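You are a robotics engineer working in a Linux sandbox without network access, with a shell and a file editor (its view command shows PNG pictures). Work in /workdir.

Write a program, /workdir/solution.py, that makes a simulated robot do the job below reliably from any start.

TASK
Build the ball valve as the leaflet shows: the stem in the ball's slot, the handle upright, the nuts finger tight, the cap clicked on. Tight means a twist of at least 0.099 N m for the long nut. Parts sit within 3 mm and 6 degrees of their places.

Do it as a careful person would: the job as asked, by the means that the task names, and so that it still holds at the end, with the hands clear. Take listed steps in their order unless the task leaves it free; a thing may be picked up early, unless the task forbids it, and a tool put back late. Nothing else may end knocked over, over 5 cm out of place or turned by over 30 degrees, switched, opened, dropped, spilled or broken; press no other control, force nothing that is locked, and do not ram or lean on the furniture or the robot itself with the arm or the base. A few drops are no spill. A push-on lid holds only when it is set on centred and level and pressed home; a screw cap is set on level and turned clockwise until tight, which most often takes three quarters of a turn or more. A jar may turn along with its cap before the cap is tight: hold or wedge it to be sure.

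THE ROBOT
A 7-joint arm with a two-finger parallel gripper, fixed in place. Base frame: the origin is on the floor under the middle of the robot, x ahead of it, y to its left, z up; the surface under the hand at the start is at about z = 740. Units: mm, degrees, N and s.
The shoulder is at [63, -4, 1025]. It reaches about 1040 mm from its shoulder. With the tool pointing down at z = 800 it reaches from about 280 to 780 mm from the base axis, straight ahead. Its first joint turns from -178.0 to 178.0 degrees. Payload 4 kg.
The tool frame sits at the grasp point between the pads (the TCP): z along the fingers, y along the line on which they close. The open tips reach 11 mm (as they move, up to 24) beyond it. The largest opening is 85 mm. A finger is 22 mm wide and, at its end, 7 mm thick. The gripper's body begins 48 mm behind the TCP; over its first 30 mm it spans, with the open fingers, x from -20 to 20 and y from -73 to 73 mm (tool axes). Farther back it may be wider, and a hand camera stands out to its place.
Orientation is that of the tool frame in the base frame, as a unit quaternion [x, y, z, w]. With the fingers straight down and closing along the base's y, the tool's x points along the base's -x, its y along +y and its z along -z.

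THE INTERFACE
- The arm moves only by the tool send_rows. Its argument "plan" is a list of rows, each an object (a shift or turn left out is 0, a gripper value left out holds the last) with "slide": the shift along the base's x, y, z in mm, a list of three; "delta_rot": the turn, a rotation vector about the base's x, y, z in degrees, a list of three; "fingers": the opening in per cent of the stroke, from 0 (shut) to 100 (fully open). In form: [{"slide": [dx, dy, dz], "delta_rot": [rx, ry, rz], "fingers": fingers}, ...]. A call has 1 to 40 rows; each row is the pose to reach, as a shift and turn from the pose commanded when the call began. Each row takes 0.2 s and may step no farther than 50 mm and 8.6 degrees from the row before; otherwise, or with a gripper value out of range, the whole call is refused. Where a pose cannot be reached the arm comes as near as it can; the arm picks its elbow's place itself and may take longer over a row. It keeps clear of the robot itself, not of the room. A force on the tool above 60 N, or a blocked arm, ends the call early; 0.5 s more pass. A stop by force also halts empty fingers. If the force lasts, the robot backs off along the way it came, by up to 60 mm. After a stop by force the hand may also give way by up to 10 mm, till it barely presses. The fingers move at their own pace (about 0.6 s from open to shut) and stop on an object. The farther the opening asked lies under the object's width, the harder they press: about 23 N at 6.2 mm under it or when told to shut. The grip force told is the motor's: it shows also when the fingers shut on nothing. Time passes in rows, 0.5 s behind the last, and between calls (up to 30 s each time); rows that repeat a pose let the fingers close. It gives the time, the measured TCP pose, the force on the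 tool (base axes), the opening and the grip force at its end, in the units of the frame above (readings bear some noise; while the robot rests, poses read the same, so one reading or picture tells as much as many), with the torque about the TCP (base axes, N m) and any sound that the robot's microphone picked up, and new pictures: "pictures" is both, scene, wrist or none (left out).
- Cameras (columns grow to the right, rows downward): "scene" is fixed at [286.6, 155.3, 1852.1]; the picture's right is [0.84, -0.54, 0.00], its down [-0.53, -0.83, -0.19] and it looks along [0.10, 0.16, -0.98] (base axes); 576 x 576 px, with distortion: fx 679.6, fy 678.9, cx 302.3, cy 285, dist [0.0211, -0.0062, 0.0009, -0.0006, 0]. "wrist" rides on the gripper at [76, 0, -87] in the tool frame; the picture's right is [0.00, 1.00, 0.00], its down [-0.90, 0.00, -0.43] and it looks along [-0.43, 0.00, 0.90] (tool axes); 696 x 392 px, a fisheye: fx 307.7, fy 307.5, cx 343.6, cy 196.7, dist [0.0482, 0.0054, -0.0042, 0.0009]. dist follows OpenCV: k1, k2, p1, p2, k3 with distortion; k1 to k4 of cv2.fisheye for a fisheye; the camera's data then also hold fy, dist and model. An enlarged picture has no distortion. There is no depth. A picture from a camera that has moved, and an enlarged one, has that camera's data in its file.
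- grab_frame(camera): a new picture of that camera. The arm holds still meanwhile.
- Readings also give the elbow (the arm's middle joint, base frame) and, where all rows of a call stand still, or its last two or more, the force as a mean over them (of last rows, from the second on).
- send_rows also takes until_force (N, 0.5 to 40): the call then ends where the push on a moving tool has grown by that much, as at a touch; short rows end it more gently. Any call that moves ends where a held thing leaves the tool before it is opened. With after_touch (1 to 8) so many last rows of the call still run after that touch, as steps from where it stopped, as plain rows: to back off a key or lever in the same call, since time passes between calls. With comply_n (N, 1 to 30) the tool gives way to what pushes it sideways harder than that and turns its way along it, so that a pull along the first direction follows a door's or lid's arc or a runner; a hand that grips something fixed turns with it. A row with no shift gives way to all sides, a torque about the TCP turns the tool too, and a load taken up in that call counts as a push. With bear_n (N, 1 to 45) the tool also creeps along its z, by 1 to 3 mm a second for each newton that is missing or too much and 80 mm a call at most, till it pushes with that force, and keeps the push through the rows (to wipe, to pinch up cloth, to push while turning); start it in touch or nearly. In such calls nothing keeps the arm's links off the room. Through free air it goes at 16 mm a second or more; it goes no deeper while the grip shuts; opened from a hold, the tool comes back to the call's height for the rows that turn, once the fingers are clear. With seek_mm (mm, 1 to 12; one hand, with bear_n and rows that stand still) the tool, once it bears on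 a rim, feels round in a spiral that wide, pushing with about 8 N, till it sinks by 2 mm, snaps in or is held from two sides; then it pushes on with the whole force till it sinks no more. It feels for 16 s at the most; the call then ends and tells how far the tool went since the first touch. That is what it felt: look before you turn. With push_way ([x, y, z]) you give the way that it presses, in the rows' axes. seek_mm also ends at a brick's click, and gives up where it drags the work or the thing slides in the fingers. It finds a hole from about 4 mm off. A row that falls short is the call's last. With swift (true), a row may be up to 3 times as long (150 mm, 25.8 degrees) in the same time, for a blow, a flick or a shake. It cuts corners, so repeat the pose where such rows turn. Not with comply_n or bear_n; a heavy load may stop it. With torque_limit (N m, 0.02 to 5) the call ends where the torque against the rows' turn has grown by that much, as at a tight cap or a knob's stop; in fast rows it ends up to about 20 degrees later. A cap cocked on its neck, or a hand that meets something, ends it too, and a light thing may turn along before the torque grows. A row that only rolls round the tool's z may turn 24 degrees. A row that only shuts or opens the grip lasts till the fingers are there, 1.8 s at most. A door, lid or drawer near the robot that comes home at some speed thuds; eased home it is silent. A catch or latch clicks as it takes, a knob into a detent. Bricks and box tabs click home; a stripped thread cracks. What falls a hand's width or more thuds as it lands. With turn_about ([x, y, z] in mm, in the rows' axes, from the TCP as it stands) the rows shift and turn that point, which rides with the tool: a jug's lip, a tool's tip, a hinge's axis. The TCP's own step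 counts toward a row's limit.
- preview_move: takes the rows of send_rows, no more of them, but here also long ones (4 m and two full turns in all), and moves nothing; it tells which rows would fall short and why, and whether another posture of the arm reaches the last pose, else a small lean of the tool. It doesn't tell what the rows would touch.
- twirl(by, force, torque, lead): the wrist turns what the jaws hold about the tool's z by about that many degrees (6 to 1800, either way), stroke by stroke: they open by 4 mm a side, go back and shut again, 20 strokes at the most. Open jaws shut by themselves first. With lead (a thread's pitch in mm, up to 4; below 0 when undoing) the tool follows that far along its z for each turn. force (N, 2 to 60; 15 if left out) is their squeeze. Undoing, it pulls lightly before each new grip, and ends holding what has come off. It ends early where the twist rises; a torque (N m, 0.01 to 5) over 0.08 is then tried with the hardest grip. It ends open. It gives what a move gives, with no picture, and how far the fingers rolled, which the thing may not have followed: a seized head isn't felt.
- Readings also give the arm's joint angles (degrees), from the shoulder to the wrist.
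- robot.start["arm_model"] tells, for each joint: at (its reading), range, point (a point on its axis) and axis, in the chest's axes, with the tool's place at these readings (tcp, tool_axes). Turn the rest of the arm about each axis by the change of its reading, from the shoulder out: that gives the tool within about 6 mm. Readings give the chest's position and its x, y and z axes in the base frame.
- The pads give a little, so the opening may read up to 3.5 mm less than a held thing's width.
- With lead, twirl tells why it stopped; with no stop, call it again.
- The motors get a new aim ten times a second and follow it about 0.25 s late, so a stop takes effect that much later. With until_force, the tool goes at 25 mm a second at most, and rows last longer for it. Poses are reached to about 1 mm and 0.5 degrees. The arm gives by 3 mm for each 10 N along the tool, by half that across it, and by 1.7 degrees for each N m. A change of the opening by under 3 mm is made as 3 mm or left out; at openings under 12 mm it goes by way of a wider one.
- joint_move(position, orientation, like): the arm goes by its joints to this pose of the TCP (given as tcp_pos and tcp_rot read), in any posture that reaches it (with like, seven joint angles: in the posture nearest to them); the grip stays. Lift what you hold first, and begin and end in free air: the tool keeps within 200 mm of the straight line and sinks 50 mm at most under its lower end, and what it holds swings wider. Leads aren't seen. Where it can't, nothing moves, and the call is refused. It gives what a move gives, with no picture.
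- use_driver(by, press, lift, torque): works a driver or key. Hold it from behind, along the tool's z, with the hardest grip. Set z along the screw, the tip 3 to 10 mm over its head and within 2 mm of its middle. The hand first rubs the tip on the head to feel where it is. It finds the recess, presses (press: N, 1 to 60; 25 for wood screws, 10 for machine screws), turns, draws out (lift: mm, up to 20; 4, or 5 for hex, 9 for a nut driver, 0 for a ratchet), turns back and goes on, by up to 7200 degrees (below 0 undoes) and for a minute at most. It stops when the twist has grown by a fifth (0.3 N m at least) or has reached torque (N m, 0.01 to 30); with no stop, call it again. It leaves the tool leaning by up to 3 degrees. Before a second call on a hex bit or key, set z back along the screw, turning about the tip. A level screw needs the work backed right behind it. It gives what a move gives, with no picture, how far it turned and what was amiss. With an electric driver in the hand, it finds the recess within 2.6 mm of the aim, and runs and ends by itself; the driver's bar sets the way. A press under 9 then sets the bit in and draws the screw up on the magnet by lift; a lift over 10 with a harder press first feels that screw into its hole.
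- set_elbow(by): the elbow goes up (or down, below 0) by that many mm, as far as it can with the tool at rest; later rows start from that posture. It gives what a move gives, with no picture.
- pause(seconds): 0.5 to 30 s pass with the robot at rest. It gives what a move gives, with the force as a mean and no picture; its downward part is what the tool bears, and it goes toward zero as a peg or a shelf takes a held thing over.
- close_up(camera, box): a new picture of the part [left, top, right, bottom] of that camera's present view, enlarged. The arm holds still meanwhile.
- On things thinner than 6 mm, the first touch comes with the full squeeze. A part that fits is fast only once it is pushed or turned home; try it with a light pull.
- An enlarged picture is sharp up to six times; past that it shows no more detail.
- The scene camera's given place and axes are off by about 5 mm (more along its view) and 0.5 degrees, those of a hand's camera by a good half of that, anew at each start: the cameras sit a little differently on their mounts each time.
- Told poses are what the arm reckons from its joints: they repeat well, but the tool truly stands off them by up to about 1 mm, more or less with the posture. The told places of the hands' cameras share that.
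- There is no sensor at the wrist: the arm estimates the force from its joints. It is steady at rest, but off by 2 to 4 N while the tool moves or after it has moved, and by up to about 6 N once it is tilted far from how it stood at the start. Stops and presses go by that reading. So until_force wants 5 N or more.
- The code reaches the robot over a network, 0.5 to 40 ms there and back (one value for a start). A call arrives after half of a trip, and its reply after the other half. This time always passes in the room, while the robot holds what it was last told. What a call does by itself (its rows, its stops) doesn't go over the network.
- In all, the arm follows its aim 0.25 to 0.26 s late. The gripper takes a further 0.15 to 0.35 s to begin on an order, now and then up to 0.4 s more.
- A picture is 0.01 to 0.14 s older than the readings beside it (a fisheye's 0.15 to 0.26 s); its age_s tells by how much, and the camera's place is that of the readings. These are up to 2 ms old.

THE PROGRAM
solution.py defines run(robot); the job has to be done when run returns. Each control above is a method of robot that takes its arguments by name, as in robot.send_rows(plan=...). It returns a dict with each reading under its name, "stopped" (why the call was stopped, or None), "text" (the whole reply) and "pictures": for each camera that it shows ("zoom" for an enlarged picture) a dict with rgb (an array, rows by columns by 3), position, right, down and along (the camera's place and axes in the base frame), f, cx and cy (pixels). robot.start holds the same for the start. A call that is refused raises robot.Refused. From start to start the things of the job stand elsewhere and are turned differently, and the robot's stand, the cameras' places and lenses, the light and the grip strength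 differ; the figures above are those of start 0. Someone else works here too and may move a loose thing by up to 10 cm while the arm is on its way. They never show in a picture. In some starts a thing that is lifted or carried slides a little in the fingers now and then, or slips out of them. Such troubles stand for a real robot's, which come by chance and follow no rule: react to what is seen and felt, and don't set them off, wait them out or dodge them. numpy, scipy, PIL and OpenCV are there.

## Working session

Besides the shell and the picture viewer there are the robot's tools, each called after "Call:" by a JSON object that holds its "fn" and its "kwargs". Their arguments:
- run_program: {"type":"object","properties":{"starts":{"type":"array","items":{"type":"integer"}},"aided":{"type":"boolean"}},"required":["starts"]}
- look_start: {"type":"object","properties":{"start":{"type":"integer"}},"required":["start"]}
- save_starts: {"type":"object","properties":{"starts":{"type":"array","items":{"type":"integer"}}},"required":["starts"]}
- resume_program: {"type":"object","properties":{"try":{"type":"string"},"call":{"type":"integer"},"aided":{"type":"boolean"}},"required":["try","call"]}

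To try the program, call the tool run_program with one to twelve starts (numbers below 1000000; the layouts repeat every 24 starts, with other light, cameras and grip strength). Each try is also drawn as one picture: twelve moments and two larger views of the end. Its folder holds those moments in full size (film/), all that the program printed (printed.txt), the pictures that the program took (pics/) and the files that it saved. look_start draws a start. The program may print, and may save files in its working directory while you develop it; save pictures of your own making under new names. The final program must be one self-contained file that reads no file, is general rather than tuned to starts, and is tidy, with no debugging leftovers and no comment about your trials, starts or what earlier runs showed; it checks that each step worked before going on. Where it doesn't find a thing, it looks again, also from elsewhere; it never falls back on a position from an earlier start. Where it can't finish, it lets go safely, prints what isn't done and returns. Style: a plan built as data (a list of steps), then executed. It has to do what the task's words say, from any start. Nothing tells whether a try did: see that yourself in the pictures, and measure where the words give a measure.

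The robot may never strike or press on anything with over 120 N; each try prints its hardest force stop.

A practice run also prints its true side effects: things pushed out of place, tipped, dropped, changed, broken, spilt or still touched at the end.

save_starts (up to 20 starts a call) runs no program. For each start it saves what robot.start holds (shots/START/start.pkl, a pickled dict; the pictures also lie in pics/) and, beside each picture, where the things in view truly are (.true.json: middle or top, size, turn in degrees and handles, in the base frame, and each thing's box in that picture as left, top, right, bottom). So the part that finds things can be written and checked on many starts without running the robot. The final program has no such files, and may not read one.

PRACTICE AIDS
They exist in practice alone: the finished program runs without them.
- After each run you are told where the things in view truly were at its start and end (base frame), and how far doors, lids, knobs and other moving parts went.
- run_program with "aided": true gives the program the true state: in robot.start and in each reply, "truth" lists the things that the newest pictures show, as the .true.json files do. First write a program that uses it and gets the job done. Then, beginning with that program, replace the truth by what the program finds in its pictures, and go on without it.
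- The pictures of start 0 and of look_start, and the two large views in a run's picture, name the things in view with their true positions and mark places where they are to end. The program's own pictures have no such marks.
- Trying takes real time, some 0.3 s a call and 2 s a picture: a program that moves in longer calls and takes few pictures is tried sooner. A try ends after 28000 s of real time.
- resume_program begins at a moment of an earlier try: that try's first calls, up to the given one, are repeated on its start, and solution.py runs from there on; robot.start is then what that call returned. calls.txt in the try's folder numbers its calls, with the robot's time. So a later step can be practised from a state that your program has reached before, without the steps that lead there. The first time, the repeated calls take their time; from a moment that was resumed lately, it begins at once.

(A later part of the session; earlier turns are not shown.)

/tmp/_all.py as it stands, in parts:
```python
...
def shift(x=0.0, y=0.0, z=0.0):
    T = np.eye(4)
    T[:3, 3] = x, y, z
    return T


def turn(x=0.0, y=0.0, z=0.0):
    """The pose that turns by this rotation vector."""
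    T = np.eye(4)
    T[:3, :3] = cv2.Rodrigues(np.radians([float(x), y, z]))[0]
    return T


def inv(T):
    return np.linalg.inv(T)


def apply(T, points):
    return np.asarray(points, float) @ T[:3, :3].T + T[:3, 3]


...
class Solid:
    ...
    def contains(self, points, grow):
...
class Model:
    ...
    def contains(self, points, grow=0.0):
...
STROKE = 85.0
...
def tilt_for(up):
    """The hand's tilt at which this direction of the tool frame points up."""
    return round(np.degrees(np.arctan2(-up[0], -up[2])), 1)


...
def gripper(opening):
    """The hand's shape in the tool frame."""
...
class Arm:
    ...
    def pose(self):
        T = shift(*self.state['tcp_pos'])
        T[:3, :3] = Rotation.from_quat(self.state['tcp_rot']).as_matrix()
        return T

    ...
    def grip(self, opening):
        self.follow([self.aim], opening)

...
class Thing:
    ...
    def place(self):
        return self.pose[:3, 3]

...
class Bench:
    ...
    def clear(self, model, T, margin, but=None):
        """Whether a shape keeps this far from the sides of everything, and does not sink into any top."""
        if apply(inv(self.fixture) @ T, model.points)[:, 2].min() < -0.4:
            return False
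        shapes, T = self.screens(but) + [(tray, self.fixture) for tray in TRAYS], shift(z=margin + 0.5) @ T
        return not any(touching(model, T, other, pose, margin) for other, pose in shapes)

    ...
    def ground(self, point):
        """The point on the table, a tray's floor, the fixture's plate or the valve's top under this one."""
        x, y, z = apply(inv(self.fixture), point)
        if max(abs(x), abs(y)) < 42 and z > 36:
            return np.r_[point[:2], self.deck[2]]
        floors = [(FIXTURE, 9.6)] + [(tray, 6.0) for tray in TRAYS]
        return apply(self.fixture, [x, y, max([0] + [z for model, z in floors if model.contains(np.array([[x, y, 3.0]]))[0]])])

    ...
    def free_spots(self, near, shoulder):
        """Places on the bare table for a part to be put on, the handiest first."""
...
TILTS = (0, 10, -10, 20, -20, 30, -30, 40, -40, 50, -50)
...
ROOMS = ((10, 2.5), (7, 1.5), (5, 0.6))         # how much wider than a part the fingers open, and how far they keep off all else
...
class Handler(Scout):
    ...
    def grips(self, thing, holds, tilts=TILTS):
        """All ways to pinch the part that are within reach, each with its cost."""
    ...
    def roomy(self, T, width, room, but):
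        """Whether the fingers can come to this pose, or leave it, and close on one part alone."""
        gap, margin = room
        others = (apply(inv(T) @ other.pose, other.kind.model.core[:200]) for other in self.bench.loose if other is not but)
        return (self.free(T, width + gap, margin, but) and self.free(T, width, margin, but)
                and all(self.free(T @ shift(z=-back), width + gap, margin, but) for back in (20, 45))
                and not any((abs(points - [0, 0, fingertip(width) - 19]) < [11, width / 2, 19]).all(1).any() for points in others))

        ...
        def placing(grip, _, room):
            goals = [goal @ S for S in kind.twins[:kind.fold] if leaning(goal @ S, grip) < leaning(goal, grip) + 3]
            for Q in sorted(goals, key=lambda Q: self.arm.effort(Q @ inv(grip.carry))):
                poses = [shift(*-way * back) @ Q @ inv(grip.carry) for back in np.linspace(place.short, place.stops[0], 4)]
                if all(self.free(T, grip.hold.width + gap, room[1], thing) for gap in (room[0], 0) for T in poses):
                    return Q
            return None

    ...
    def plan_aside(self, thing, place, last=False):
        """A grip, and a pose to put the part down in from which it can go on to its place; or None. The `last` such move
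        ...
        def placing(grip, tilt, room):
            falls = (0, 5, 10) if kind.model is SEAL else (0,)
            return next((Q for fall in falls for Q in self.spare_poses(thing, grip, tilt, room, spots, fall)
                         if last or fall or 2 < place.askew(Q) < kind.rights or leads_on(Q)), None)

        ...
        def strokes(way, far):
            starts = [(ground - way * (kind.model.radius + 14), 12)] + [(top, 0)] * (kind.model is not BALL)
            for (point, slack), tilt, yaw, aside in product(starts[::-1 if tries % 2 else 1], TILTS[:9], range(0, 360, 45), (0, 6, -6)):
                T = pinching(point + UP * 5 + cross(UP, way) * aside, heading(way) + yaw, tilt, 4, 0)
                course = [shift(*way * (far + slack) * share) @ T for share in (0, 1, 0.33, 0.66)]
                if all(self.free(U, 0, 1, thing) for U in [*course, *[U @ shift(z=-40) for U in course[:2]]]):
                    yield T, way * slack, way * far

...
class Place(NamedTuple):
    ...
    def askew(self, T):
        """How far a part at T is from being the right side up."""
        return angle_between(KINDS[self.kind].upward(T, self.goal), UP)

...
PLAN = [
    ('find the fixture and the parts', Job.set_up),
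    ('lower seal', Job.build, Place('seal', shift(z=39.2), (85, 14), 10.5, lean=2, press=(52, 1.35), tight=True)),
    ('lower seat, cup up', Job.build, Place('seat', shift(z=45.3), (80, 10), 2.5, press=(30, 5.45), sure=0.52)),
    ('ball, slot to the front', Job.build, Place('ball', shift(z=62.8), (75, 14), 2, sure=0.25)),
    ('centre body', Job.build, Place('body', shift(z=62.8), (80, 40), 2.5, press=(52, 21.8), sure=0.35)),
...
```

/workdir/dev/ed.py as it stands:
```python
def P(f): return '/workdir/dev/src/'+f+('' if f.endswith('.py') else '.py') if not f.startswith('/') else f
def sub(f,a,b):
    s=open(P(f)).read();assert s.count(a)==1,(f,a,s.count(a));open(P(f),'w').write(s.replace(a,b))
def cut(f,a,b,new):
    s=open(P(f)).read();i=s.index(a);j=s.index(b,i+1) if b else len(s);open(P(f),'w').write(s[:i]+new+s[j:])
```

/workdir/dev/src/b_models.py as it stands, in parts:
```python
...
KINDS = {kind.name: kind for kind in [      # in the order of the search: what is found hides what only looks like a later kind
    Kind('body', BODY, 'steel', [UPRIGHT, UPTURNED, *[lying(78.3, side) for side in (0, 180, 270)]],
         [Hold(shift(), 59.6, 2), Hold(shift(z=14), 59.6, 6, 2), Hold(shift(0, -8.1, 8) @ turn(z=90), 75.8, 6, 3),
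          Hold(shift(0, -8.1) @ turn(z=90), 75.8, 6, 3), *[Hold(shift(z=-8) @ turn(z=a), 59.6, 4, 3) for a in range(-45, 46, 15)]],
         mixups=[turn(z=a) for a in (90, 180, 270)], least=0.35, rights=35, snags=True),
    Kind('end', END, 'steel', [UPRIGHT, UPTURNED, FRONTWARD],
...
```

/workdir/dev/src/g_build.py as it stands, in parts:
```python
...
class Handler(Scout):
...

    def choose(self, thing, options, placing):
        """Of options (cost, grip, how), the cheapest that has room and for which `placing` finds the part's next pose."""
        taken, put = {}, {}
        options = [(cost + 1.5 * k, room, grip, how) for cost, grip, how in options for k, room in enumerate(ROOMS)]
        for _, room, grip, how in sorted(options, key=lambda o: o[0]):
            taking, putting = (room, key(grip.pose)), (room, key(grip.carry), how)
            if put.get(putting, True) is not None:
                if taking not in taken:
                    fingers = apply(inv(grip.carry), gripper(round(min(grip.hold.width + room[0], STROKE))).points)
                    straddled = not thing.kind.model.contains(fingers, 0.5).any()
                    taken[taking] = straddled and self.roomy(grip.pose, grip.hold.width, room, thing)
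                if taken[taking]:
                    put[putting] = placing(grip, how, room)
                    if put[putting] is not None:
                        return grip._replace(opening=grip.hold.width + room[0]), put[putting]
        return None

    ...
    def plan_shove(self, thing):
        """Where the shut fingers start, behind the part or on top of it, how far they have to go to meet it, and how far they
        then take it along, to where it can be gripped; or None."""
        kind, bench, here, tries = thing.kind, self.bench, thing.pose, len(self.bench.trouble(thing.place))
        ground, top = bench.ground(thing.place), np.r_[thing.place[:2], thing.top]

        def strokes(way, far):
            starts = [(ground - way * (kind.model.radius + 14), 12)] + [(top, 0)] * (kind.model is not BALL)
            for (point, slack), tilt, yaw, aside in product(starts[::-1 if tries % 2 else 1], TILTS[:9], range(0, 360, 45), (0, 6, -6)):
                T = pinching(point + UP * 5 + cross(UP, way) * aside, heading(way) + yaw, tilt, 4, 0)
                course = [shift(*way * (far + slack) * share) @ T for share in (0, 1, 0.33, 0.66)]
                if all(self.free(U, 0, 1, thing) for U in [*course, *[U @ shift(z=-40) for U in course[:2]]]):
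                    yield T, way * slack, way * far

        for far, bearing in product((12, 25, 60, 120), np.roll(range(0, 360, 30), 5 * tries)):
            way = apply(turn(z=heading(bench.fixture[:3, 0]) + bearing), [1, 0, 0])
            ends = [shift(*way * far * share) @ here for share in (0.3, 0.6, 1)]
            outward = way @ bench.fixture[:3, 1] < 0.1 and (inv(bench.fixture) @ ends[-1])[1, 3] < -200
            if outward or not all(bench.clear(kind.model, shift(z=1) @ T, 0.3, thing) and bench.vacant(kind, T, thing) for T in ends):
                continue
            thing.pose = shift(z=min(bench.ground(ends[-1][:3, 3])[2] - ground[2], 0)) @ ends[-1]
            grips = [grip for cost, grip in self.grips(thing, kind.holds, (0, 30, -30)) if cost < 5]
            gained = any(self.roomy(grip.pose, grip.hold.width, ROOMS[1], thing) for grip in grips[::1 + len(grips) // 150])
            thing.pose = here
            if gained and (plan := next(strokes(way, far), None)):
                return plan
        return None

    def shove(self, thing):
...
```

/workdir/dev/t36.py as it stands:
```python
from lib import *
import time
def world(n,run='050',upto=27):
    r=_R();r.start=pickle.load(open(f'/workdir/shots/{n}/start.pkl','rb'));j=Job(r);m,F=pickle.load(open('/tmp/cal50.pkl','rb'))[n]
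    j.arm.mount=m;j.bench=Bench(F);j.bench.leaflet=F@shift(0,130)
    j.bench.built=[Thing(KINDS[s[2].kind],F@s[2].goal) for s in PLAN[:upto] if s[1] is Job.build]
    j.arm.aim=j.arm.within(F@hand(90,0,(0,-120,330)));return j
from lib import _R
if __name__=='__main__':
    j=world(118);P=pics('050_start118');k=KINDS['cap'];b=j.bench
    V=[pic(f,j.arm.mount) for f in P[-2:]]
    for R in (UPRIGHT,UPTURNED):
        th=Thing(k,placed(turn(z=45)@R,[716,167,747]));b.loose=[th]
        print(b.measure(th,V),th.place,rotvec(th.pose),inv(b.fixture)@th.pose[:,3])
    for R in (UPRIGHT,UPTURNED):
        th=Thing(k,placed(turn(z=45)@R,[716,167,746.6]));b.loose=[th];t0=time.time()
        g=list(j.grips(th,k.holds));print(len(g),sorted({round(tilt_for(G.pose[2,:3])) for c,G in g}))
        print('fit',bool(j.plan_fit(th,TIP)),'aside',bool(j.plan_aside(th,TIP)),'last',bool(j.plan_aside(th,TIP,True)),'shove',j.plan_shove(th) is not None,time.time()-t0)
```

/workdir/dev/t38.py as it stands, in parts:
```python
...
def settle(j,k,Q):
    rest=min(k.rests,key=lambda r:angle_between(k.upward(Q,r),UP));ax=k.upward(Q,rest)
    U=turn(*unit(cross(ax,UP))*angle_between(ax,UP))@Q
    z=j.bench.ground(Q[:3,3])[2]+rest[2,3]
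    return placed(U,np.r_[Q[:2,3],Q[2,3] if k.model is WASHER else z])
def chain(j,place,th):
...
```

```bash
cd /workdir/dev; cat > t41.py <<'E'
from t38 import *
name,ri,step,n,x,y=sys.argv[1],*map(int,sys.argv[2:7]);place=PLAN[step][2];k=KINDS[name]
for yaw in range(0,360,45):
  j=world(n,upto=step);b=j.bench
  th=Thing(k,b.fixture@shift(x,y)@turn(z=yaw)@k.rests[ri]);b.loose=[th]
  if not b.clear(k.model,shift(z=.5)@th.pose,.3,th): continue
  g=list(j.grips(th,k.holds));ro={(G.hold.width,round(tilt_for(G.pose[2,:3]))) for c,G in g if j.roomy(G.pose,G.hold.width,ROOMS[2],th)}
  t0=time.time();print(yaw,len(g),sorted(ro),end=' ');print(chain(j,place,th),round(time.time()-t0),flush=True)
E
(timeout 500 python3 t41.py end 2 8 109 62 -101 > /tmp/o1.txt 2>&1; timeout 200 python3 t41.py body 2 4 109 79 -138 >> /tmp/o1.txt 2>&1 ) & timeout 500 python3 t41.py body 1 4 118 -91 -115 > /tmp/o2.txt 2>&1; wait; cut -c1-250 /tmp/o1.txt; echo; cut -c1-250 /tmp/o2.txt
```

```text
0 48 [(37.8, -30), (37.8, -20), (37.8, -10), (37.8, 0), (37.8, 10), (37.8, 20), (37.8, 30), (80, -10), (80, 0), (80, 10)] ssaaF 1
45 56 [(37.8, -30), (37.8, -20), (37.8, -10), (37.8, 0), (37.8, 10), (80, -20), (80, -10), (80, 0), (80, 10)] ssssss!!! 2
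90 88 [(37.8, -50), (37.8, -40), (37.8, -30), (37.8, -20), (37.8, -10), (37.8, 0), (37.8, 10), (37.8, 20), (37.8, 30), (37.8, 40), (37.8, 50), (80, -50), (80, -40), (80, -30), (80, -20), (80, -10), (80, 0), (80, 10), (80, 20), (80, 30), (80, 40), (80
135 56 [(37.8, -50), (37.8, -40), (37.8, -30), (37.8, -20), (37.8, -10), (37.8, 0), (37.8, 10), (37.8, 20), (37.8, 30), (37.8, 40), (37.8, 50), (80, -10), (80, 0), (80, 10)] saF 1
180 48 [(37.8, -30), (37.8, -20), (37.8, -10), (37.8, 0), (37.8, 10), (37.8, 20), (37.8, 30), (80, -30), (80, -20), (80, -10), (80, 0), (80, 10), (80, 20)] aF 0
225 56 [(37.8, -20), (37.8, -10), (37.8, 0), (37.8, 10), (37.8, 20), (80, -20), (80, -10), (80, 0), (80, 10)] ssaF 1
270 88 [(37.8, -50), (37.8, -40), (37.8, -30), (37.8, -20), (37.8, -10), (37.8, 0), (37.8, 10), (37.8, 20), (37.8, 30), (37.8, 40), (37.8, 50), (80, -50), (80, -40), (80, -30), (80, -20), (80, -10), (80, 0), (80, 10), (80, 20), (80, 30), (80, 40), (8
315 56 [(37.8, -50), (37.8, -40), (37.8, -30), (37.8, -20), (37.8, -10), (37.8, 0), (37.8, 10), (37.8, 20), (37.8, 30), (37.8, 40), (37.8, 50), (80, 0)] saaF 1
0 44 [(75.8, -50), (75.8, -40), (75.8, -30), (75.8, -20), (75.8, -10), (75.8, 0), (75.8, 10), (75.8, 20), (75.8, 30), (75.8, 40), (75.8, 50)] aF 0
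45 24 [(75.8, -50), (75.8, -40), (75.8, -30), (75.8, -20), (75.8, -10), (75.8, 0), (75.8, 10), (75.8, 20), (75.8, 30), (75.8, 40), (75.8, 50)] aF 0
90 24 [(75.8, -50), (75.8, -40), (75.8, -30), (75.8, -20), (75.8, -10), (75.8, 0), (75.8, 10), (75.8, 20), (75.8, 30), (75.8, 40), (75.8, 50)] aF 0
135 24 [(75.8, -40), (75.8, -30), (75.8, -20), (75.8, -10), (75.8, 0), (75.8, 10), (75.8, 20)] aaF 0
180 44 [(75.8, -50), (75.8, -40), (75.8, -30), (75.8, -20), (75.8, -10), (75.8, 0), (75.8, 10), (75.8, 20), (75.8, 30), (75.8, 40), (75.8, 50)] aaF 0
225 24 [(75.8, -50), (75.8, -40), (75.8, -30), (75.8, -20), (75.8, -10), (75.8, 0), (75.8, 10), (75.8, 20), (75.8, 30), (75.8, 40), (75.8, 50)] ssssss!!! 1
270 24 [(75.8, -30), (75.8, -20), (75.8, -10), (75.8, 0), (75.8, 10), (75.8, 20), (75.8, 30)] ssssss!!! 1
315 24 [(75.8, -40), (75.8, -30), (75.8, -20), (75.8, -10), (75.8, 0), (75.8, 10), (75.8, 20)] ssaF 0

0 150 [(59.6, -30), (59.6, -20), (59.6, -10), (59.6, 0), (59.6, 10), (59.6, 20), (59.6, 30), (75.8, -50), (75.8, -40), (75.8, -30), (75.8, -20), (75.8, -10), (75.8, 0), (75.8, 10), (75.8, 20), (75.8, 30), (75.8, 40), (75.8, 50)] aaF 1
45 168 [(59.6, -50), (59.6, -40), (59.6, -30), (59.6, -20), (59.6, -10), (59.6, 0), (59.6, 10), (59.6, 20), (59.6, 30), (59.6, 40), (59.6, 50), (75.8, -30), (75.8, -20), (75.8, -10), (75.8, 0), (75.8, 10), (75.8, 20), (75.8, 30)] aaaaaa!!! 28
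90 200 [(59.6, -50), (59.6, -40), (59.6, -30), (59.6, -20), (59.6, -10), (59.6, 0), (59.6, 10), (59.6, 20), (59.6, 30), (59.6, 40), (59.6, 50), (75.8, -30), (75.8, -20), (75.8, -10), (75.8, 0), (75.8, 10), (75.8, 20), (75.8, 30)] aaF 1
135 180 [(59.6, -50), (59.6, -40), (59.6, -30), (59.6, -20), (59.6, -10), (59.6, 0), (59.6, 10), (59.6, 20), (59.6, 30), (59.6, 40), (59.6, 50), (75.8, -30), (75.8, -20), (75.8, -10), (75.8, 0), (75.8, 10), (75.8, 20), (75.8, 30)] aaaF 8
180 150 [(59.6, -30), (59.6, -20), (59.6, -10), (59.6, 0), (59.6, 10), (59.6, 20), (59.6, 30), (75.8, -50), (75.8, -40), (75.8, -30), (75.8, -20), (75.8, -10), (75.8, 0), (75.8, 10), (75.8, 20), (75.8, 30), (75.8, 40), (75.8, 50)] aaF 0
225 168 [(59.6, -50), (59.6, -40), (59.6, -30), (59.6, -20), (59.6, -10), (59.6, 0), (59.6, 10), (59.6, 20), (59.6, 30), (59.6, 40), (59.6, 50), (75.8, -30), (75.8, -20), (75.8, -10), (75.8, 0), (75.8, 10), (75.8, 20), (75.8, 30)] aaaaaa!!! 40
270 200 [(59.6, -50), (59.6, -40), (59.6, -30), (59.6, -20), (59.6, -10), (59.6, 0), (59.6, 10), (59.6, 20), (59.6, 30), (59.6, 40), (59.6, 50), (75.8, -30), (75.8, -20), (75.8, -10), (75.8, 0), (75.8, 10), (75.8, 20), (75.8, 30)] aaF 1
315 182 [(59.6, -50), (59.6, -40), (59.6, -30), (59.6, -20), (59.6, -10), (59.6, 0), (59.6, 10), (59.6, 20), (59.6, 30), (59.6, 40), (59.6, 50), (75.8, -30), (75.8, -20), (75.8, -10), (75.8, 0), (75.8, 10), (75.8, 20), (75.8, 30)] aaaF 8
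```

```bash
cd /workdir/dev; cat > t42.py <<'E'
from t38 import *
name,ri,step,n,x,y,yaw=sys.argv[1],*map(int,sys.argv[2:8]);place=PLAN[step][2];k=KINDS[name]
j=world(n,upto=step);b=j.bench
th=Thing(k,b.fixture@shift(x,y)@turn(z=yaw)@k.rests[ri]);b.loose=[th]
print(apply(inv(b.fixture),b.free_spots(th.place,j.arm.shoulder)).round().tolist())
oc=j.choose;depth=[0];C=Counter()
def choose(thing,options,placing):
    depth[0]+=1;d=depth[0]
    def pl(*a):
        r=placing(*a);C[d,'placing',r is not None]+=1;return r
    C[d,'options']+=len(options);r=oc(thing,options,pl);depth[0]-=1;C[d,'result',r is not None]+=1;return r
j.choose=choose
os_=j.spare_poses
def sp(*a):
    for Q in os_(*a): C[depth[0],'spare']+=1;yield Q
j.spare_poses=sp
for moves in range(3):
  C.clear();p=(moves and place.askew(th.pose)>45 and j.plan_aside(th,place,True)) or j.plan_aside(th,place);print(dict(C))
  if not p: break
  G,Q=p;print(' hold',G.hold.width,G.hold.frame[:3,3],'tilt',tilt_for(G.pose[2,:3]),'->',tilt_for((Q@inv(G.carry))[2,:3]),'askew',place.askew(th.pose),place.askew(Q),'up',Q[2,:3],(inv(b.fixture)@Q)[:3,3])
  th.pose=settle(j,k,Q)
E
python3 t42.py end 2 8 109 62 -101 45; python3 t42.py body 2 4 109 79 -138 225; python3 t42.py body 1 4 118 -91 -115 45
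```

```text
[[-150.0, -50.0, 0.0], [-175.0, -75.0, -0.0], [-200.0, -100.0, 0.0], [-225.0, -100.0, 0.0], [-125.0, -100.0, 0.0], [-250.0, -125.0, 0.0]]
{(1, 'options'): 336, (1, 'result', False): 1}
[[-150.0, -50.0, 0.0], [-175.0, -75.0, -0.0], [-200.0, -100.0, 0.0], [-225.0, -100.0, 0.0], [-125.0, -100.0, 0.0], [-250.0, -125.0, 0.0]]
{(1, 'options'): 120, (1, 'result', False): 1}
[[25.0, -150.0, 0.0], [-25.0, -200.0, 0.0], [50.0, -175.0, 0.0], [-225.0, -75.0, 0.0], [-225.0, -125.0, 0.0], [-200.0, -200.0, -0.0]]
{(1, 'options'): 376, (1, 'spare'): 25, (2, 'options'): 0, (2, 'result', False): 48, (1, 'placing', True): 1, (1, 'result', True): 1}
 hold 59.6 [0. 0. 0.] tilt 0.0 -> 0.0 askew 179.92337419927406 179.92337419927406 up [ 0.  0. -1.] [-224.97  -74.98   23.86]
{(1, 'options'): 336, (1, 'result', False): 1, (1, 'spare'): 25, (2, 'options'): 0, (2, 'result', False): 48, (1, 'placing', True): 1, (1, 'result', True): 1}
 hold 59.6 [0. 0. 0.] tilt 0.0 -> 0.0 askew 179.9999999999427 179.9999999999427 up [ 0.  0. -1.] [ -74.97 -124.98   23.8 ]
{(1, 'options'): 348, (1, 'result', False): 1, (1, 'spare'): 25, (2, 'options'): 0, (2, 'result', False): 48, (1, 'placing', True): 1, (1, 'result', True): 1}
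 hold 59.6 [0. 0. 0.] tilt 0.0 -> 0.0 askew 179.99999999997135 179.99999999997135 up [ 0.  0. -1.] [-199.97 -149.98   23.8 ]
```

```bash
cd /workdir/dev; cat > /tmp/e.py <<'E'
from ed import *
sub('g_build','''    def choose(self, thing, options, placing):''','''    def open_to(self, thing, grip, room):
        """Whether the fingers go round the part, and have room there."""
        fingers = apply(inv(grip.carry), gripper(round(min(grip.hold.width + room[0], STROKE))).points)
        return not thing.kind.model.contains(fingers, 0.5).any() and self.roomy(grip.pose, grip.hold.width, room, thing)

    def choose(self, thing, options, placing):''')
cut('g_build',"                    fingers = apply(inv(grip.carry), gripper(round(min(grip.hold.width + room[0], STROKE))).points)\n                    straddled","                if taken[taking]:","                    taken[taking] = self.open_to(thing, grip, room)\n")
sub('g_build',"gained = any(self.roomy(grip.pose, grip.hold.width, ROOMS[1], thing) for grip","gained = any(self.open_to(thing, grip, ROOMS[1]) for grip")
E
PYTHONPATH=.:$PYTHONPATH python3 /tmp/e.py; sed -n 40,62p src/g_build.py
(timeout 500 python3 t41.py end 2 8 109 62 -101 > /tmp/o1.txt 2>&1 ) & timeout 500 python3 t41.py body 2 4 109 79 -138 > /tmp/o2.txt 2>&1; wait; awk '{print $1,$(NF-1),$NF}' /tmp/o1.txt /tmp/o2.txt | tr '\n' ';'; cd ..; grep -n "twirl" runs/050_start112/calls.txt | head -1; ls runs/050_start112/pics/*zoom.png | awk -F/ '{print $NF+0}' | sort -n | tr '\n' ' '
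```

```text
                and not any((abs(points - [0, 0, fingertip(width) - 19]) < [11, width / 2, 19]).all(1).any() for points in others))

    def open_to(self, thing, grip, room):
        """Whether the fingers go round the part, and have room there."""
        fingers = apply(inv(grip.carry), gripper(round(min(grip.hold.width + room[0], STROKE))).points)
        return not thing.kind.model.contains(fingers, 0.5).any() and self.roomy(grip.pose, grip.hold.width, room, thing)

    def choose(self, thing, options, placing):
        """Of options (cost, grip, how), the cheapest that has room and for which `placing` finds the part's next pose."""
        taken, put = {}, {}
        options = [(cost + 1.5 * k, room, grip, how) for cost, grip, how in options for k, room in enumerate(ROOMS)]
        for _, room, grip, how in sorted(options, key=lambda o: o[0]):
            taking, putting = (room, key(grip.pose)), (room, key(grip.carry), how)
            if put.get(putting, True) is not None:
                if taking not in taken:
                    taken[taking] = self.open_to(thing, grip, room)
                if taken[taking]:
                    put[putting] = placing(grip, how, room)
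                    if put[putting] is not None:
                        return grip._replace(opening=grip.hold.width + room[0]), put[putting]
        return None

    def plan_fit(self, thing, place):
0 xxxxxx!!! 4;45 xxxxxx!!! 4;90 aF 0;135 xxxxxx!!! 3;180 aF 0;225 xxxxxx!!! 4;270 aaF 1;315 xxxxxx!!! 3;0 aF 0;45 aF 0;90 aF 0;135 aaF 0;180 aaF 0;225 xxxxxx!!! 2;270 xxxxxx!!! 2;315 xxxxxx!!! 2;839:839 1450.0 s twirl
4 9 16 19 23 27 30 34 37 41 44 48 52 55 59 71 76 103 106 110 113 124 129 137 140 144 147 150 154 166 170 178 182 186 189 200 204 213 217 220 224 235 244 248 251 254 265 269 277 280 283 286 297 301 320 324 327 330 341 345 350 375 379 382 385 403 406 409 420 427 430 433 436 448 451 454 465 472 476 479 482 493 500 503 506 509 520 523 526 536 539 543 554 557 566 569 573 582 585 588 591 594 597 600 603 608 611 615 626 629 633 647 650 655 667 670 673 683 686 698 701 704 718 721 725 728 731 734 738 741 744 747 758 761 764 774 777 782 792 796 799 809 812 815 828 832 835 845 852 856 859 862 877 880 883 893 905 909 912 915 930 933 937 953 956 959 969 981 986 989 992 1006 1009 1012 1022 1034 1038 1041 1045 1060 1063 1066 1076 1088 1125 1128 1131 1143 1147 1155 1158 1161 1165 1176 1180 1188 1192 1195 1198 1213 1216 1221 1231 1259 1276 
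```

```bash
cd /workdir/dev; cat > /tmp/e.py <<'E'
from ed import *
sub('g_build',"self.grips(thing, kind.holds, (0, 30, -30)) if cost < 5]","self.grips(thing, kind.holds, (0, 30, -30) if kind.thin else TILTS) if cost < 8]")
E
grep -n "self.grips(thing, kind.holds, (0, 30" src/g_build.py; cp src/g_build.py /tmp/g_old.py; PYTHONPATH=.:$PYTHONPATH python3 /tmp/e.py
(timeout 500 python3 t41.py end 2 8 109 62 -101 > /tmp/o1.txt 2>&1 ) & timeout 500 python3 t41.py body 2 4 109 79 -138 > /tmp/o2.txt 2>&1; wait; awk '{print $1,$(NF-1),$NF}' /tmp/o1.txt /tmp/o2.txt | tr '\n' ';'; cd ..; P=runs/050_start112/pics; python3 mont.py /tmp/a.png 7 0.26 $(for n in 566 569 573 582 585 588 591 594 597 600 603 608 611 615 626 629 633 647 650 655 667 670 673 683 686 698 701 704 718 721 725 728 731 734 738 741 744 747 758 761 764 774 777 782 792 796 799 809 812; do echo $P/${n}_zoom.png; done)
```

```text
143:            grips = [grip for cost, grip in self.grips(thing, kind.holds, (0, 30, -30)) if cost < 5]
0 saaF 1;45 saaF 2;90 aF 0;135 saF 1;180 aF 0;225 saF 1;270 aaF 1;315 saaF 1;0 aF 0;45 aF 0;90 aF 0;135 aaF 0;180 aaF 0;225 xxxxxx!!! 4;270 xxxxxx!!! 4;315 xxxxxx!!! 4;
```

View /tmp/a.png

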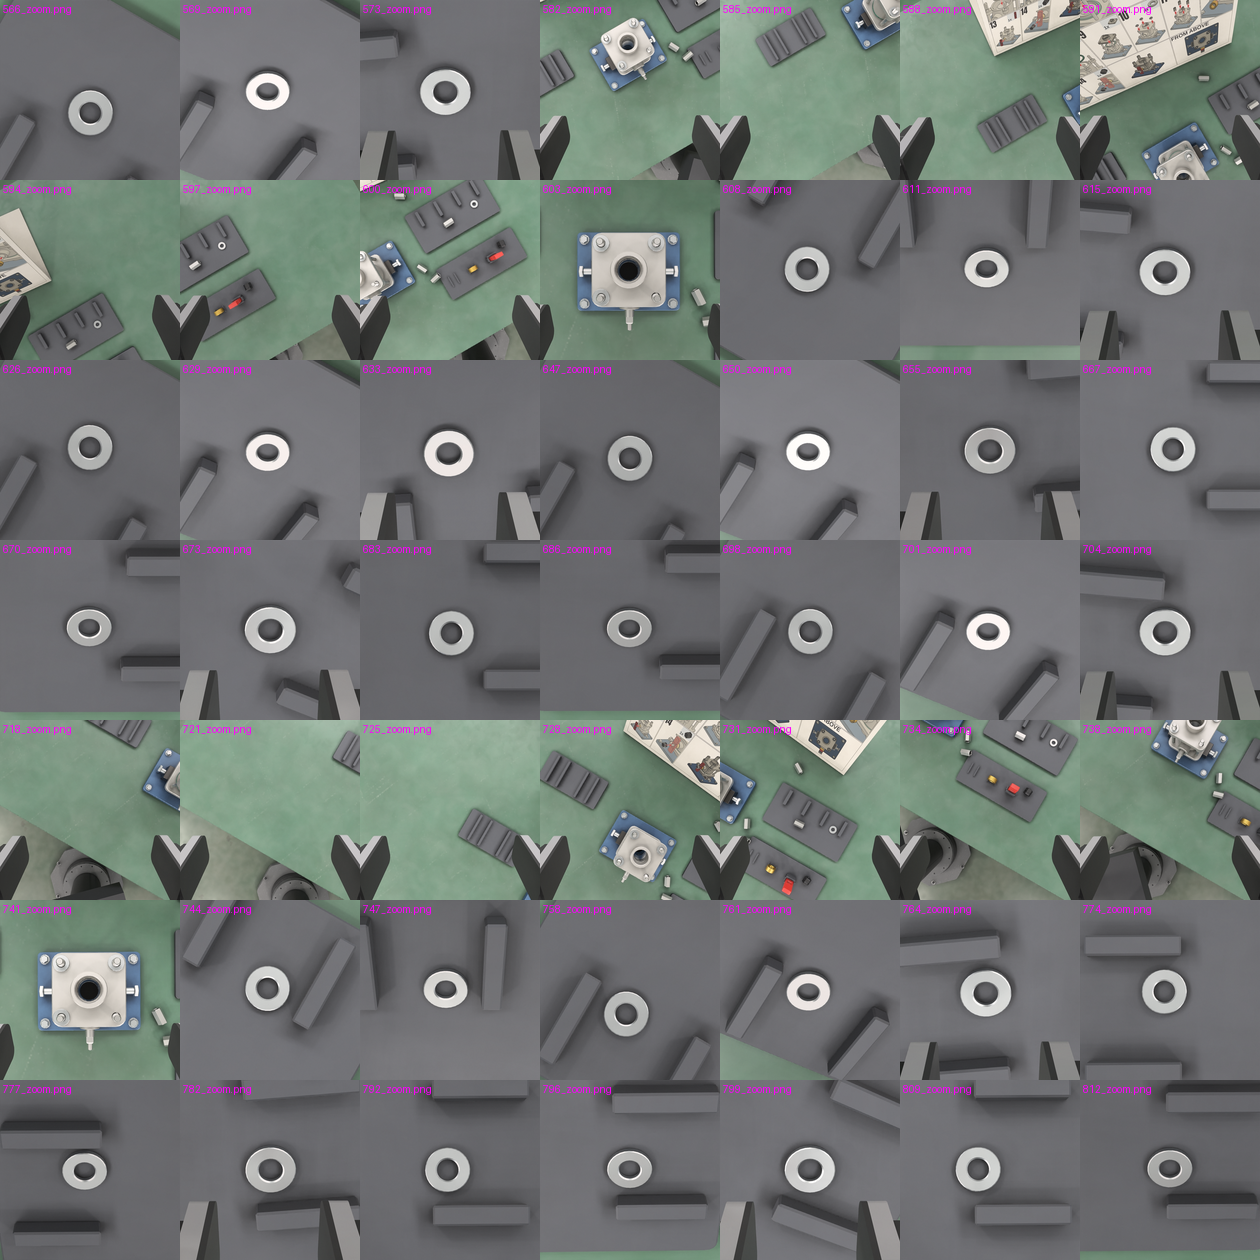

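```bash
cd /workdir/dev; cat > /tmp/e.py <<'E'
from ed import *
sub('g_build',"""            if gained and (plan := next(strokes(way, far), None)):
                return plan
        return None
""","""            plan = next(strokes(way, far), None) if gained or (far > 20 and not anyhow) else None
            if plan and gained:
                return plan
            anyhow = anyhow or plan
        return anyhow
""")
sub('g_build',"        ground, top = bench.ground(thing.place), np.r_[thing.place[:2], thing.top]\n","        ground, top, anyhow = bench.ground(thing.place), np.r_[thing.place[:2], thing.top], None\n")
sub('g_build','''        then take it along, to where it can be gripped; or None."""''','''        then take it along: to where it can be gripped, or else anywhere, as it may turn on the way; or None."""''')
E
PYTHONPATH=.:$PYTHONPATH python3 /tmp/e.py; cat dbg.py | head -120; cat mk.sh mkx.sh; sed -n 520,560p ../runs/050_start112/calls.txt | tr '\n' ';'; cat e22.py
```

```text
# ======================= dev only
import pickle,os,time,sys,json,resource
np.set_printoptions(precision=2,suppress=True,linewidth=200,legacy='1.25')
class Spy:
    def __init__(s,robot,n=0): s._r=robot;s.n=n;s.start=robot.start;s.Refused=robot.Refused;s.t=robot.start['t'];s.truth=None
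    def __getattr__(s,k):
        f=getattr(s._r,k)
        def g(**a):
            s.n+=1;r=f(**a);s.t=r.get('t',s.t)
            if 'truth' in r and r['truth']: s.truth=r['truth']
            if k not in('close_up','grab_frame','preview_move'):
                x=tail(r)
                if x and not (a.get('until_force') and 'changed by as much' in x and 'heard' not in x): log('   !',k,x[:260],'J',np.round(r['joint angles']).astype(int).tolist() if 'reach' in x else '')
            return r
        return g
def tail(st):
    known=('t:','tcp_','wrist_f','torque:','opening','grip_f','joint','elbow','chest','mean force','stops so far')
    return ' / '.join(l for l in st['text'].split('\n') if l and not l.startswith(known))
JOB=None;LOG=open('log.txt','w');NP=[0]
def log(*a):
    print(f'[{JOB.robot.n} {JOB.robot.t:.0f}s]' if JOB else '',*a,file=LOG,flush=True)
def rel(T):
    if JOB.bench is None: return T[:3,3]
    T=inv(JOB.bench.fixture)@T;return np.r_[T[:3,3],rotvec(T)].round(1)
def dif(T,U): 
    R=JOB.bench.fixture[:3,:3].T if JOB.bench else np.eye(3)
    return np.r_[R@(T-U)[:3,3],R@rotvec(T@inv(U))].round(1)
NAMES={id(k.model):n for n,k in KINDS.items()};NAMES[id(FIXTURE)]='fixture'
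TN={'body seal':'seal','ball seat':'seat','slotted ball':'ball','centre body':'body','upper valve end':'end','valve stem':'stem','gland ring':'ring','wing handle':'handle','stud washer':'washer','long nut':'nut','stem cap':'cap'}
_fit=fit;FITS=[]
def fit(model,T,views,spread,reaches=(1.6,.9,.5),screens=(),axes=np.eye(4)):
    r=_fit(model,T,views,spread,reaches,screens,axes);FITS.append((model,T,views,r,list(screens)));return r
def snap(name,view,items,screens=()):
    im=np.clip(view.rgb,0,255).astype(np.uint8).copy()
    for m,T in items:
        for u,w in view.trace(m,T,[*[s for s in screens if s[0] is not m or not alike(s[1],T,5,400)],*[i for i in items if i[0] is not m],*view.hand])[1][::2]: cv2.circle(im,(int(u),int(w)),1,(255,0,0),-1)
    cv2.putText(im,f'{NP[0]} {name}',(5,30),0,1.1,(255,255,0),2);cv2.imwrite(f's{NP[0]:03d}.jpg',im[...,::-1]);NP[0]+=1;return f's{NP[0]-1:03d}'
_look=Arm.look;VIEWS=[]
def look(s,point,half):
    v=_look(s,point,half);VIEWS.append(v);del VIEWS[:-8];return v
Arm.look=look
def true(name,T):
    c=[t for t in JOB.robot.truth or [] if TN.get(t['name'])==name]
    if not c: return ''
    t=min(c,key=lambda t:norm(t['centre']-T[:3,3]));return f"true-est {(t['centre']-T[:3,3])@JOB.bench.fixture[:3,:3]} tilt {t['tilt']} yaw {wrap(t['yaw']-heading(JOB.bench.fixture[:3,0])):.0f}"
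def keep(name,**d):
    def pv(v): return (dict(v.data,rgb=cv2.imencode('.jpg',v.data['rgb'],[1,95])[1]),v.hand[0][1] if v.hand else None,JOB.arm.opening)
    if 'views' in d: d['views']=[pv(v) for v in d['views']]
    pickle.dump(dict(d,state=state()),open(f'k{NP[0]:03d}_{name}.pkl','wb'))
def after(cls,name):
    def deco(f):
        o=getattr(cls,name)
        def g(s,*a,**k):
            FITS.clear();t=time.process_time();pre=[x.pose.copy() for x in a if isinstance(x,Thing)]
            try: r=o(s,*a,**k)
            except Setback as e:
                if name in('line_up','pick'):
                    log(name,'SETBACK',e,[round(x[3][1],2) for x in FITS],snap(name+' FAIL',VIEWS[-1],[(FITS[0][0],FITS[0][3][0])]) if FITS else '')
                raise
            f(s,r,pre,time.process_time()-t,*a,**k);return r
        setattr(cls,name,g)
    return deco
@after(Scout,'survey')
def _(s,r,pre,t): log('survey',f'{t:.0f}cpu',' '.join(f"{x.kind.name}{rel(x.pose)[:2].round().astype(int).tolist()}" for x in s.bench.loose),'leaflet',rel(s.bench.leaflet))
@after(Scout,'seek')
def _(s,r,pre,t,kind,areas,*a,**k): log(' spot',kind.name,[round(m,2) for m,_ in r[:6]],f'{t:.0f}cpu',snap('spot '+kind.name,areas[0][0],[(kind.model,T) for m,T in r[:1]]) if len(areas)==1 else '')
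@after(Bench,'measure')
def _(s,r,pre,t,thing,views):
    keep('measure',views=views,kind=thing.kind.name,pre=pre[0],pose=thing.pose,truth=JOB.robot.truth)
    log(' measure',thing.kind.name,round(r,2),rel(thing.pose),'fits',[round(x[3][1],2) for x in FITS],true(thing.kind.name,thing.pose),f'{t:.0f}cpu',snap('measure',views[1],[thing.shape],s.screens(thing)))
_cal=calibrate
def calibrate(v,F):
    r=_cal(v,F);log('calibrate',r[0][:3,3],rotvec(r[0]),r[1][:3,3],rotvec(r[1]),round(r[2],2));return r
_slot=slot_in
def slot_in(view,T):
    r=_slot(view,T);log(' slot',round(r[1],2),rel(r[0]),'seen from',round(wrap(heading(T[:3,3]-view.eye)-heading(r[0][:3,1]))),true('ball',r[0]),snap('slot',view,[(BALL,r[0])]));return r
def gs(p):
    if not p: return None
    g,Q=p;f=lambda T:f'yaw {wrap(hand_yaw(T)-heading(JOB.bench.fixture[:3,1])):.0f} tilt {np.degrees(np.arctan2(-T[2,0],-T[2,2])):.0f} roll {JOB.arm.roll(T):.0f}'
    return f'w{g.hold.width} s{g.hold.sink} o{g.opening} pick {f(g.pose)} -> {rel(Q)[:3]} {f(Q@inv(g.carry))}'
@after(Handler,'plan_fit')
def _(s,r,pre,t,*a):
    if sys._getframe(2).f_code.co_name!='leads_on': log(' plan_fit',gs(r),f'{t:.0f}cpu')
@after(Handler,'plan_aside')
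def _(s,r,pre,t,*a):
    if sys._getframe(2).f_code.co_name!='leads_on': log(' plan_aside',gs(r),f'{t:.0f}cpu')
@after(Handler,'take')
def _(s,r,pre,t,thing,grip,*a):
    if grip.hold.slant: log(' slant',grip.hold.slant,rel(s.arm.pose)[:3],s.arm.opening,s.arm.state['grip_force'],snap('slant',s.arm.look(apply(s.arm.pose,[0,0,35]),70),[(SEAL,s.arm.pose@s.held.pose)]))
@after(Handler,'plan_shove')
def _(s,r,pre,t,*a): log(' plan_shove',r and (rel(r[0])[:3],round(np.degrees(np.arctan2(-r[0][2,0],-r[0][2,2]))),norm(r[1]),(r[2]@s.bench.fixture[:3,:3]).round()),f'{t:.0f}cpu')
@after(Handler,'pick')
def _(s,r,pre,t,thing,grip,*a): log(' pick',f'g{s.arm.state["grip_force"]}',round(FITS[0][3][1],2),'moved',dif(thing.pose,pre[0]),'op',s.arm.opening,'carry',(s.held.pose-grip.carry)[:3,3],snap('pick',VIEWS[-1],[thing.shape]))
@after(Handler,'line_up')
def _(s,r,pre,t,place,goal):
    keep('line_up',views=VIEWS[-1:],start=FITS[0][1],goal=goal,truth=JOB.robot.truth,tool=s.arm.pose)
    A=inv(s.arm.pose);d=lambda x:np.r_[(A@x[3][0]-A@x[1])[:3,3],A[:3,:3]@rotvec(x[3][0]@inv(x[1]))].round(1)
    log(' line_up firm',round(FITS[0][3][1],2),d(FITS[0]),'slid',round(FITS[1][3][1],2),d(FITS[1]),'onto',round(FITS[-1][3][1],2),dif(r,goal)[[0,1,2,5]],'op',s.arm.opening,
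        snap('line_up',VIEWS[-1],[(s.held.kind.model,s.arm.pose@s.held.pose),(FITS[-1][0],FITS[-1][3][0])],s.bench.screens()))
@after(Job,'inspect')
def _(s,r,pre,t,place):
    goal=s.bench.fixture@place.goal;T=r.pose if r else goal;keep('inspect',views=VIEWS[-1:],goal=goal,kind=place.kind,truth=JOB.robot.truth)
    by={}
    for x in FITS: by[id(x[2][0])]=max(by.get(id(x[2][0]),0),round(x[3][1],2))
    log(' inspect',place.kind,r and place.suits(inv(s.bench.fixture)@T),list(by.values()),'coat',np.round(VIEWS[-1].coat(KINDS[place.kind],T,s.bench.screens()),2),dif(T,goal),true(place.kind,goal),snap('inspect',VIEWS[-1],[(KINDS[place.kind].model,T)],s.bench.screens()))
_follow=Arm.follow
def follow(s,poses,opening=None,**o):
    r=_follow(s,poses,opening,**o)
    if len(poses)==2 and poses[0] is poses[1] and JOB.held and abs(s.force@JOB.bench.fixture[:3,0])>6: log('    ',rel(s.pose@JOB.held.pose)[:3],(s.force@JOB.bench.fixture[:3,:3]).round(1),s.opening)
    if o and JOB.bench and (r or JOB.held): log('  guarded','STOP' if r else 'end','off',dif(s.pose,poses[-1])[:3],'F',s.force@JOB.bench.fixture[:3,:3],*(('part',rel(s.pose@JOB.held.pose)[:3]) if JOB.held else ()))
    return r
Arm.follow=follow
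_move=Arm.move;_push=Arm.bear
def push(s,way,force,*a):
    tr=[];p=s.pose
    def mv(*a,**k): r=_move(s,*a,**k);tr.append((round(float((s.pose-p)[:3,3]@way),1),round(float(-s.force@way))));return r
    s.move=mv;r=_push(s,way,force,*a);del s.move;log('  push from',rel(p)[:3],tr);return r
Arm.bear=push
#!/bin/bash
# mk.sh "dict(...)"  -> solution.py with the dev harness
cd /workdir/dev; cat src/*.py dbg.py > ../solution.py; echo "CFG=${1:-dict()}" >> ../solution.py; python3 -m py_compile ../solution.py
#!/bin/bash
# mkx.sh eNN.py "dict(...)" -> solution.py running EXP(job)
cd /workdir/dev; cat src/*.py dbg.py $1 > ../solution.py; echo "CFG=dict(${2:-dict()},exp=1)" >> ../solution.py; python3 -m py_compile ../solution.py
520 810.7 s send_rows;521 811.8 s pause;522 811.8 s close_up;523 822.4 s send_rows;524 823.5 s pause;525 823.5 s close_up;526 824.3 s send_rows;527 826.6 s send_rows;528 827.5 s send_rows;529 829.0 s send_rows;530 830.0 s send_rows;531 831.4 s send_rows;532 835.1 s send_rows;533 836.2 s pause;534 836.2 s close_up;535 838.2 s send_rows;536 839.3 s pause;537 839.3 s close_up;538 841.3 s send_rows;539 842.4 s pause;540 842.4 s close_up;541 844.9 s send_rows;542 846.0 s pause;543 846.1 s close_up;544 848.4 s send_rows;545 849.5 s pause;546 849.5 s close_up;547 851.7 s send_rows;548 852.8 s pause;549 852.8 s close_up;550 854.8 s send_rows;551 855.9 s pause;552 855.9 s close_up;553 858.0 s send_rows;554 859.1 s pause;555 859.1 s close_up;556 891.6 s send_rows;557 894.8 s set_elbow;558 896.0 s pause;559 896.0 s close_up;560 898.7 s send_rows;

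def EXP(job):
    arm=job.arm;b=job.bench;F=b.fixture;place=PLAN[7][2];kind=KINDS['seal'];arm.state=job.robot.pause(seconds=0.5);arm.aim=arm.pose
    b.loose=[t for t in b.loose if t.kind is not kind]+[Thing(kind,placed(F,b.deck+UP*1.35))]
    th=job.find(place);ax=kind.upward(th.pose,UPRIGHT);h=unit(cross(ax,UP))
    def see(n):
        v=arm.look(apply(arm.pose,[0,0,15]),55);t=[t for t in job.robot.truth if TN.get(t['name'])=='seal']
        log(n,'op',arm.opening,'g',arm.state['grip_force'],'tcp',rel(arm.pose)[:3],[(apply(inv(F),x['centre']).round(1),x['tilt']) for x in t if abs(x['centre'][2]-779)>1],snap(n,v,[]))
    T=min((pinching(th.place,heading(h)+s,0,10,59) for s in (90,-90)),key=arm.effort)
    log('roomy',[job.roomy(T,59,r,th) for r in ROOMS])
    job.travel(shift(z=60)@T,69);arm.touch(T,8,5);see('at')
    for sq in CFG['squeeze']:
        arm.follow([arm.aim]*3,59-sq);see(f'sq{sq}')
    for z in (8,20,40,60,80):
        arm.go(shift(z=z)@T,step=8);see(f'up{z}')
    arm.move(F[:3,1]*-120,step=20);see('moved')
    for tilt in (20,-20):
        arm.go(arm.aim@turn(y=tilt));see(f'tilt{tilt}')
    for o in (51,48,44,38):
        arm.follow([arm.aim]*3,o);see(f'open{o}')
```

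```bash
cd /workdir/dev; sed -n 120,200p dbg.py | cut -c1-260; grep -n "washer" ../runs/043_start*/log.txt | grep -c "did not get hold"; grep -h "  nip\| nip " ../runs/043_start*/log.txt | head -40 | cut -c1-200
```

```text
Arm.bear=push
@after(Job,"click")
def _(s,r,pre,t,cock): log(" click",cock,s.arm.heard,rel(s.arm.pose@s.held.pose)[:3],s.arm.force@s.bench.fixture[:3,:3],s.arm.opening)
_tw=Arm.twirl
def twirl(s,*a): r=_tw(s,*a);log('  twirl',rel(s.pose)[:3],'op',s.opening);return r
Arm.twirl=twirl
_travel=Scout.travel;FUZZ=dict(left=0,rng=None)
def travel(s,goal,opening=None):
    if s.held and FUZZ['left']>0 and norm((goal-s.arm.aim)[:2,3])>60 and ('near' not in CFG or norm(rel(goal@s.held.pose)[:2])<100):
        FUZZ['left']-=1;P=s.route(goal,s.arm.opening);k=int(FUZZ['rng'].integers(max(len(P)-CFG.get('near',999),0),max(len(P)-3*('near' not in CFG),1)+('near' in CFG)))
        if 'off' in CFG and norm(rel(goal@s.held.pose)[:2])<100:
            r=FUZZ['rng'].uniform(*CFG['off']);fine=[T for A,B in zip([s.arm.aim]+P,P) for T in s.arm.between(A,B,4)]
            i=next((i for i,T in enumerate(fine) if norm((T-goal)[:2,3])<r),len(fine)-1);P=fine[:i+1][::-1][::4][::-1] if 0 else P
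            k=max([k for k,T in enumerate(P) if norm((T-goal)[:2,3])>=r]+[0])+1;P=P[:k]+[fine[i]]+fine[i+1:i+5];k+=1
        why=s.arm.follow(P[:k]);s.check_hold();log('FUZZ drop',s.held.kind.name,k,'of',len(P),rel(s.arm.pose@s.held.pose)[:3]);s.arm.follow(P[k:k+4] or P[-1:],min(s.arm.opening+14,85));s.check_hold()
    return _travel(s,goal,opening)
Scout.travel=travel
_drop=Scout.check_hold
def check_hold(s):
    if s.held and not s.arm.holds(s.grip.hold): log('LOST',s.held.kind.name,rel(s.arm.pose@s.held.pose)[:3])
    _drop(s)
Scout.check_hold=check_hold
def sabotage(job,place,lie):
    kind=KINDS[place.kind];fake=place._replace(goal=lie);rests=kind.rests;log('SABOTAGE',place.kind,rotvec(lie));first=True
    if min(fake.askew(r) for r in rests)>5: kind.rests=rests+[kind.grounded(lie)]
    job.plan_fit=lambda *a:True
    try:
        for _ in range(3):
            job.recover();thing=job.find(place) if first else job.find(fake._replace(goal=job.bench.loose[-1].pose));first=False
            if fake.askew(thing.pose)<12: break
            plan=job.plan_aside(thing,fake,True) or job.plan_aside(thing,fake)
            if not plan: break
            job.put_down(job.take(thing,*plan))
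            if fake.askew(job.bench.loose[-1].pose)<kind.rights: break
    except Setback as e: log('sabotage setback',e)
    del job.plan_fit;kind.rests=rests;log('SABOTAGE done')
def state():
    j=JOB;b=j.bench;th=lambda l:[(t.kind.name,t.pose) for t in l]
    return dict(mount=j.arm.mount,n=j.robot.n,missing=j.missing,surveys=j.surveys,bench=b and (b.fixture,b.leaflet,th(b.loose),th(b.built)),held=j.held and (j.held.kind.name,j.held.pose))
def restore(j,S):
    j.handled={KINDS[k] for k,_ in (S['bench'][3] if S['bench'] else [])};j.arm.mount=S['mount'];j.missing=S['missing'];j.surveys=S['surveys']
    if S['bench']:
        F,L,lo,bu=S['bench'];b=j.bench=Bench(F);b.leaflet=L;b.loose=[Thing(KINDS[k],T) for k,T in lo];b.built=[Thing(KINDS[k],T) for k,T in bu]
def run(robot):
    global JOB
    cfg=CFG;n=int(os.getcwd().split('start')[-1]);first=0
    if robot.start['t']>0.1:
        d=glob.glob(f"/workdir/runs/{cfg['from']:03d}_start{n}")[0];first=cfg['step'];S=pickle.load(open(f'{d}/step{first:02d}.pkl','rb'))
        now=robot.start;spy=Spy(robot,S['n']);spy.start=pickle.load(open(d+'/start.pkl','rb'));JOB=job=Job(spy);job.arm.state=S['last'];job.arm.aim=S['aim'];restore(job,S)
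    else:
        spy=Spy(robot);JOB=job=Job(spy);job.missing=Counter(d[0].kind for _,a,*d in PLAN if a in (Job.build,Job.click_on))
    pickle.dump(dict(spy.start),open('start.pkl','wb'))
    def wrapped(k,title,action):
        seen=[]
        def g(job,*d):
            if not seen: pickle.dump(dict(state(),last={a:b for a,b in job.arm.state.items() if a!='pictures'},aim=job.arm.aim),open(f'step{k:02d}.pkl','wb'))
            seen.append(1);log(f'== {k} {title}' if len(seen)==1 else f'== retry {k} {title}',f'rss{resource.getrusage(0).ru_maxrss//1024} cpu{time.process_time():.0f}')
            if len(seen)==1:
                fs=cfg.get('fsteps',range(99));fs=fs(n) if callable(fs) else fs
                FUZZ['left']=(cfg.get('nf',1) if k in (1,7) else 1)*int(n in cfg.get('fuzz',()) and k in fs and FUZZ['rng'].random()<cfg.get('p',1))
                if k in cfg.get('sab',{}).get(n,{}): sabotage(job,d[0],eval(cfg['sab'][n][k]))
            try:
                if cfg.get('neg') and len(seen)==1 and action is Job.build: log('NEG');job.inspect(d[0])
                return action(job,*d)
            except Setback as e:
                log('SETBACK',e)
                if len(seen)>=cfg.get("tries",8):
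                    log('GIVE UP')
                    if not cfg.get('go_on') or k<9: raise SystemExit
                    job.missing[d[0].kind]-=1;job.lost=None;return
                raise
        return g
    t=time.time();FUZZ['rng']=np.random.default_rng(n+cfg.get('seed',0))
    if 'exp' in cfg: return EXP(job)
    try: execute(job,[(p[0],wrapped(k,*p[:2]),*p[2:]) for k,p in enumerate(PLAN) if first<=k<cfg.get('stop',99) and k not in cfg.get('skip',())])
    except SystemExit: pass
    job.robot.grab_frame(camera='scene')
    for x in job.robot.truth or []:
        p=apply(inv(job.bench.fixture),x['centre'])
        if norm(p[:2])<90 and p[2]>30: log('  FINAL',x['name'],p.round(1),'yaw',round(wrap(x['yaw']-heading(job.bench.fixture[:3,0]))),'tilt',x['tilt'],x['foot_top_z'])
    log('END real',round(time.time()-t),'cpu',round(time.process_time()))
50
```

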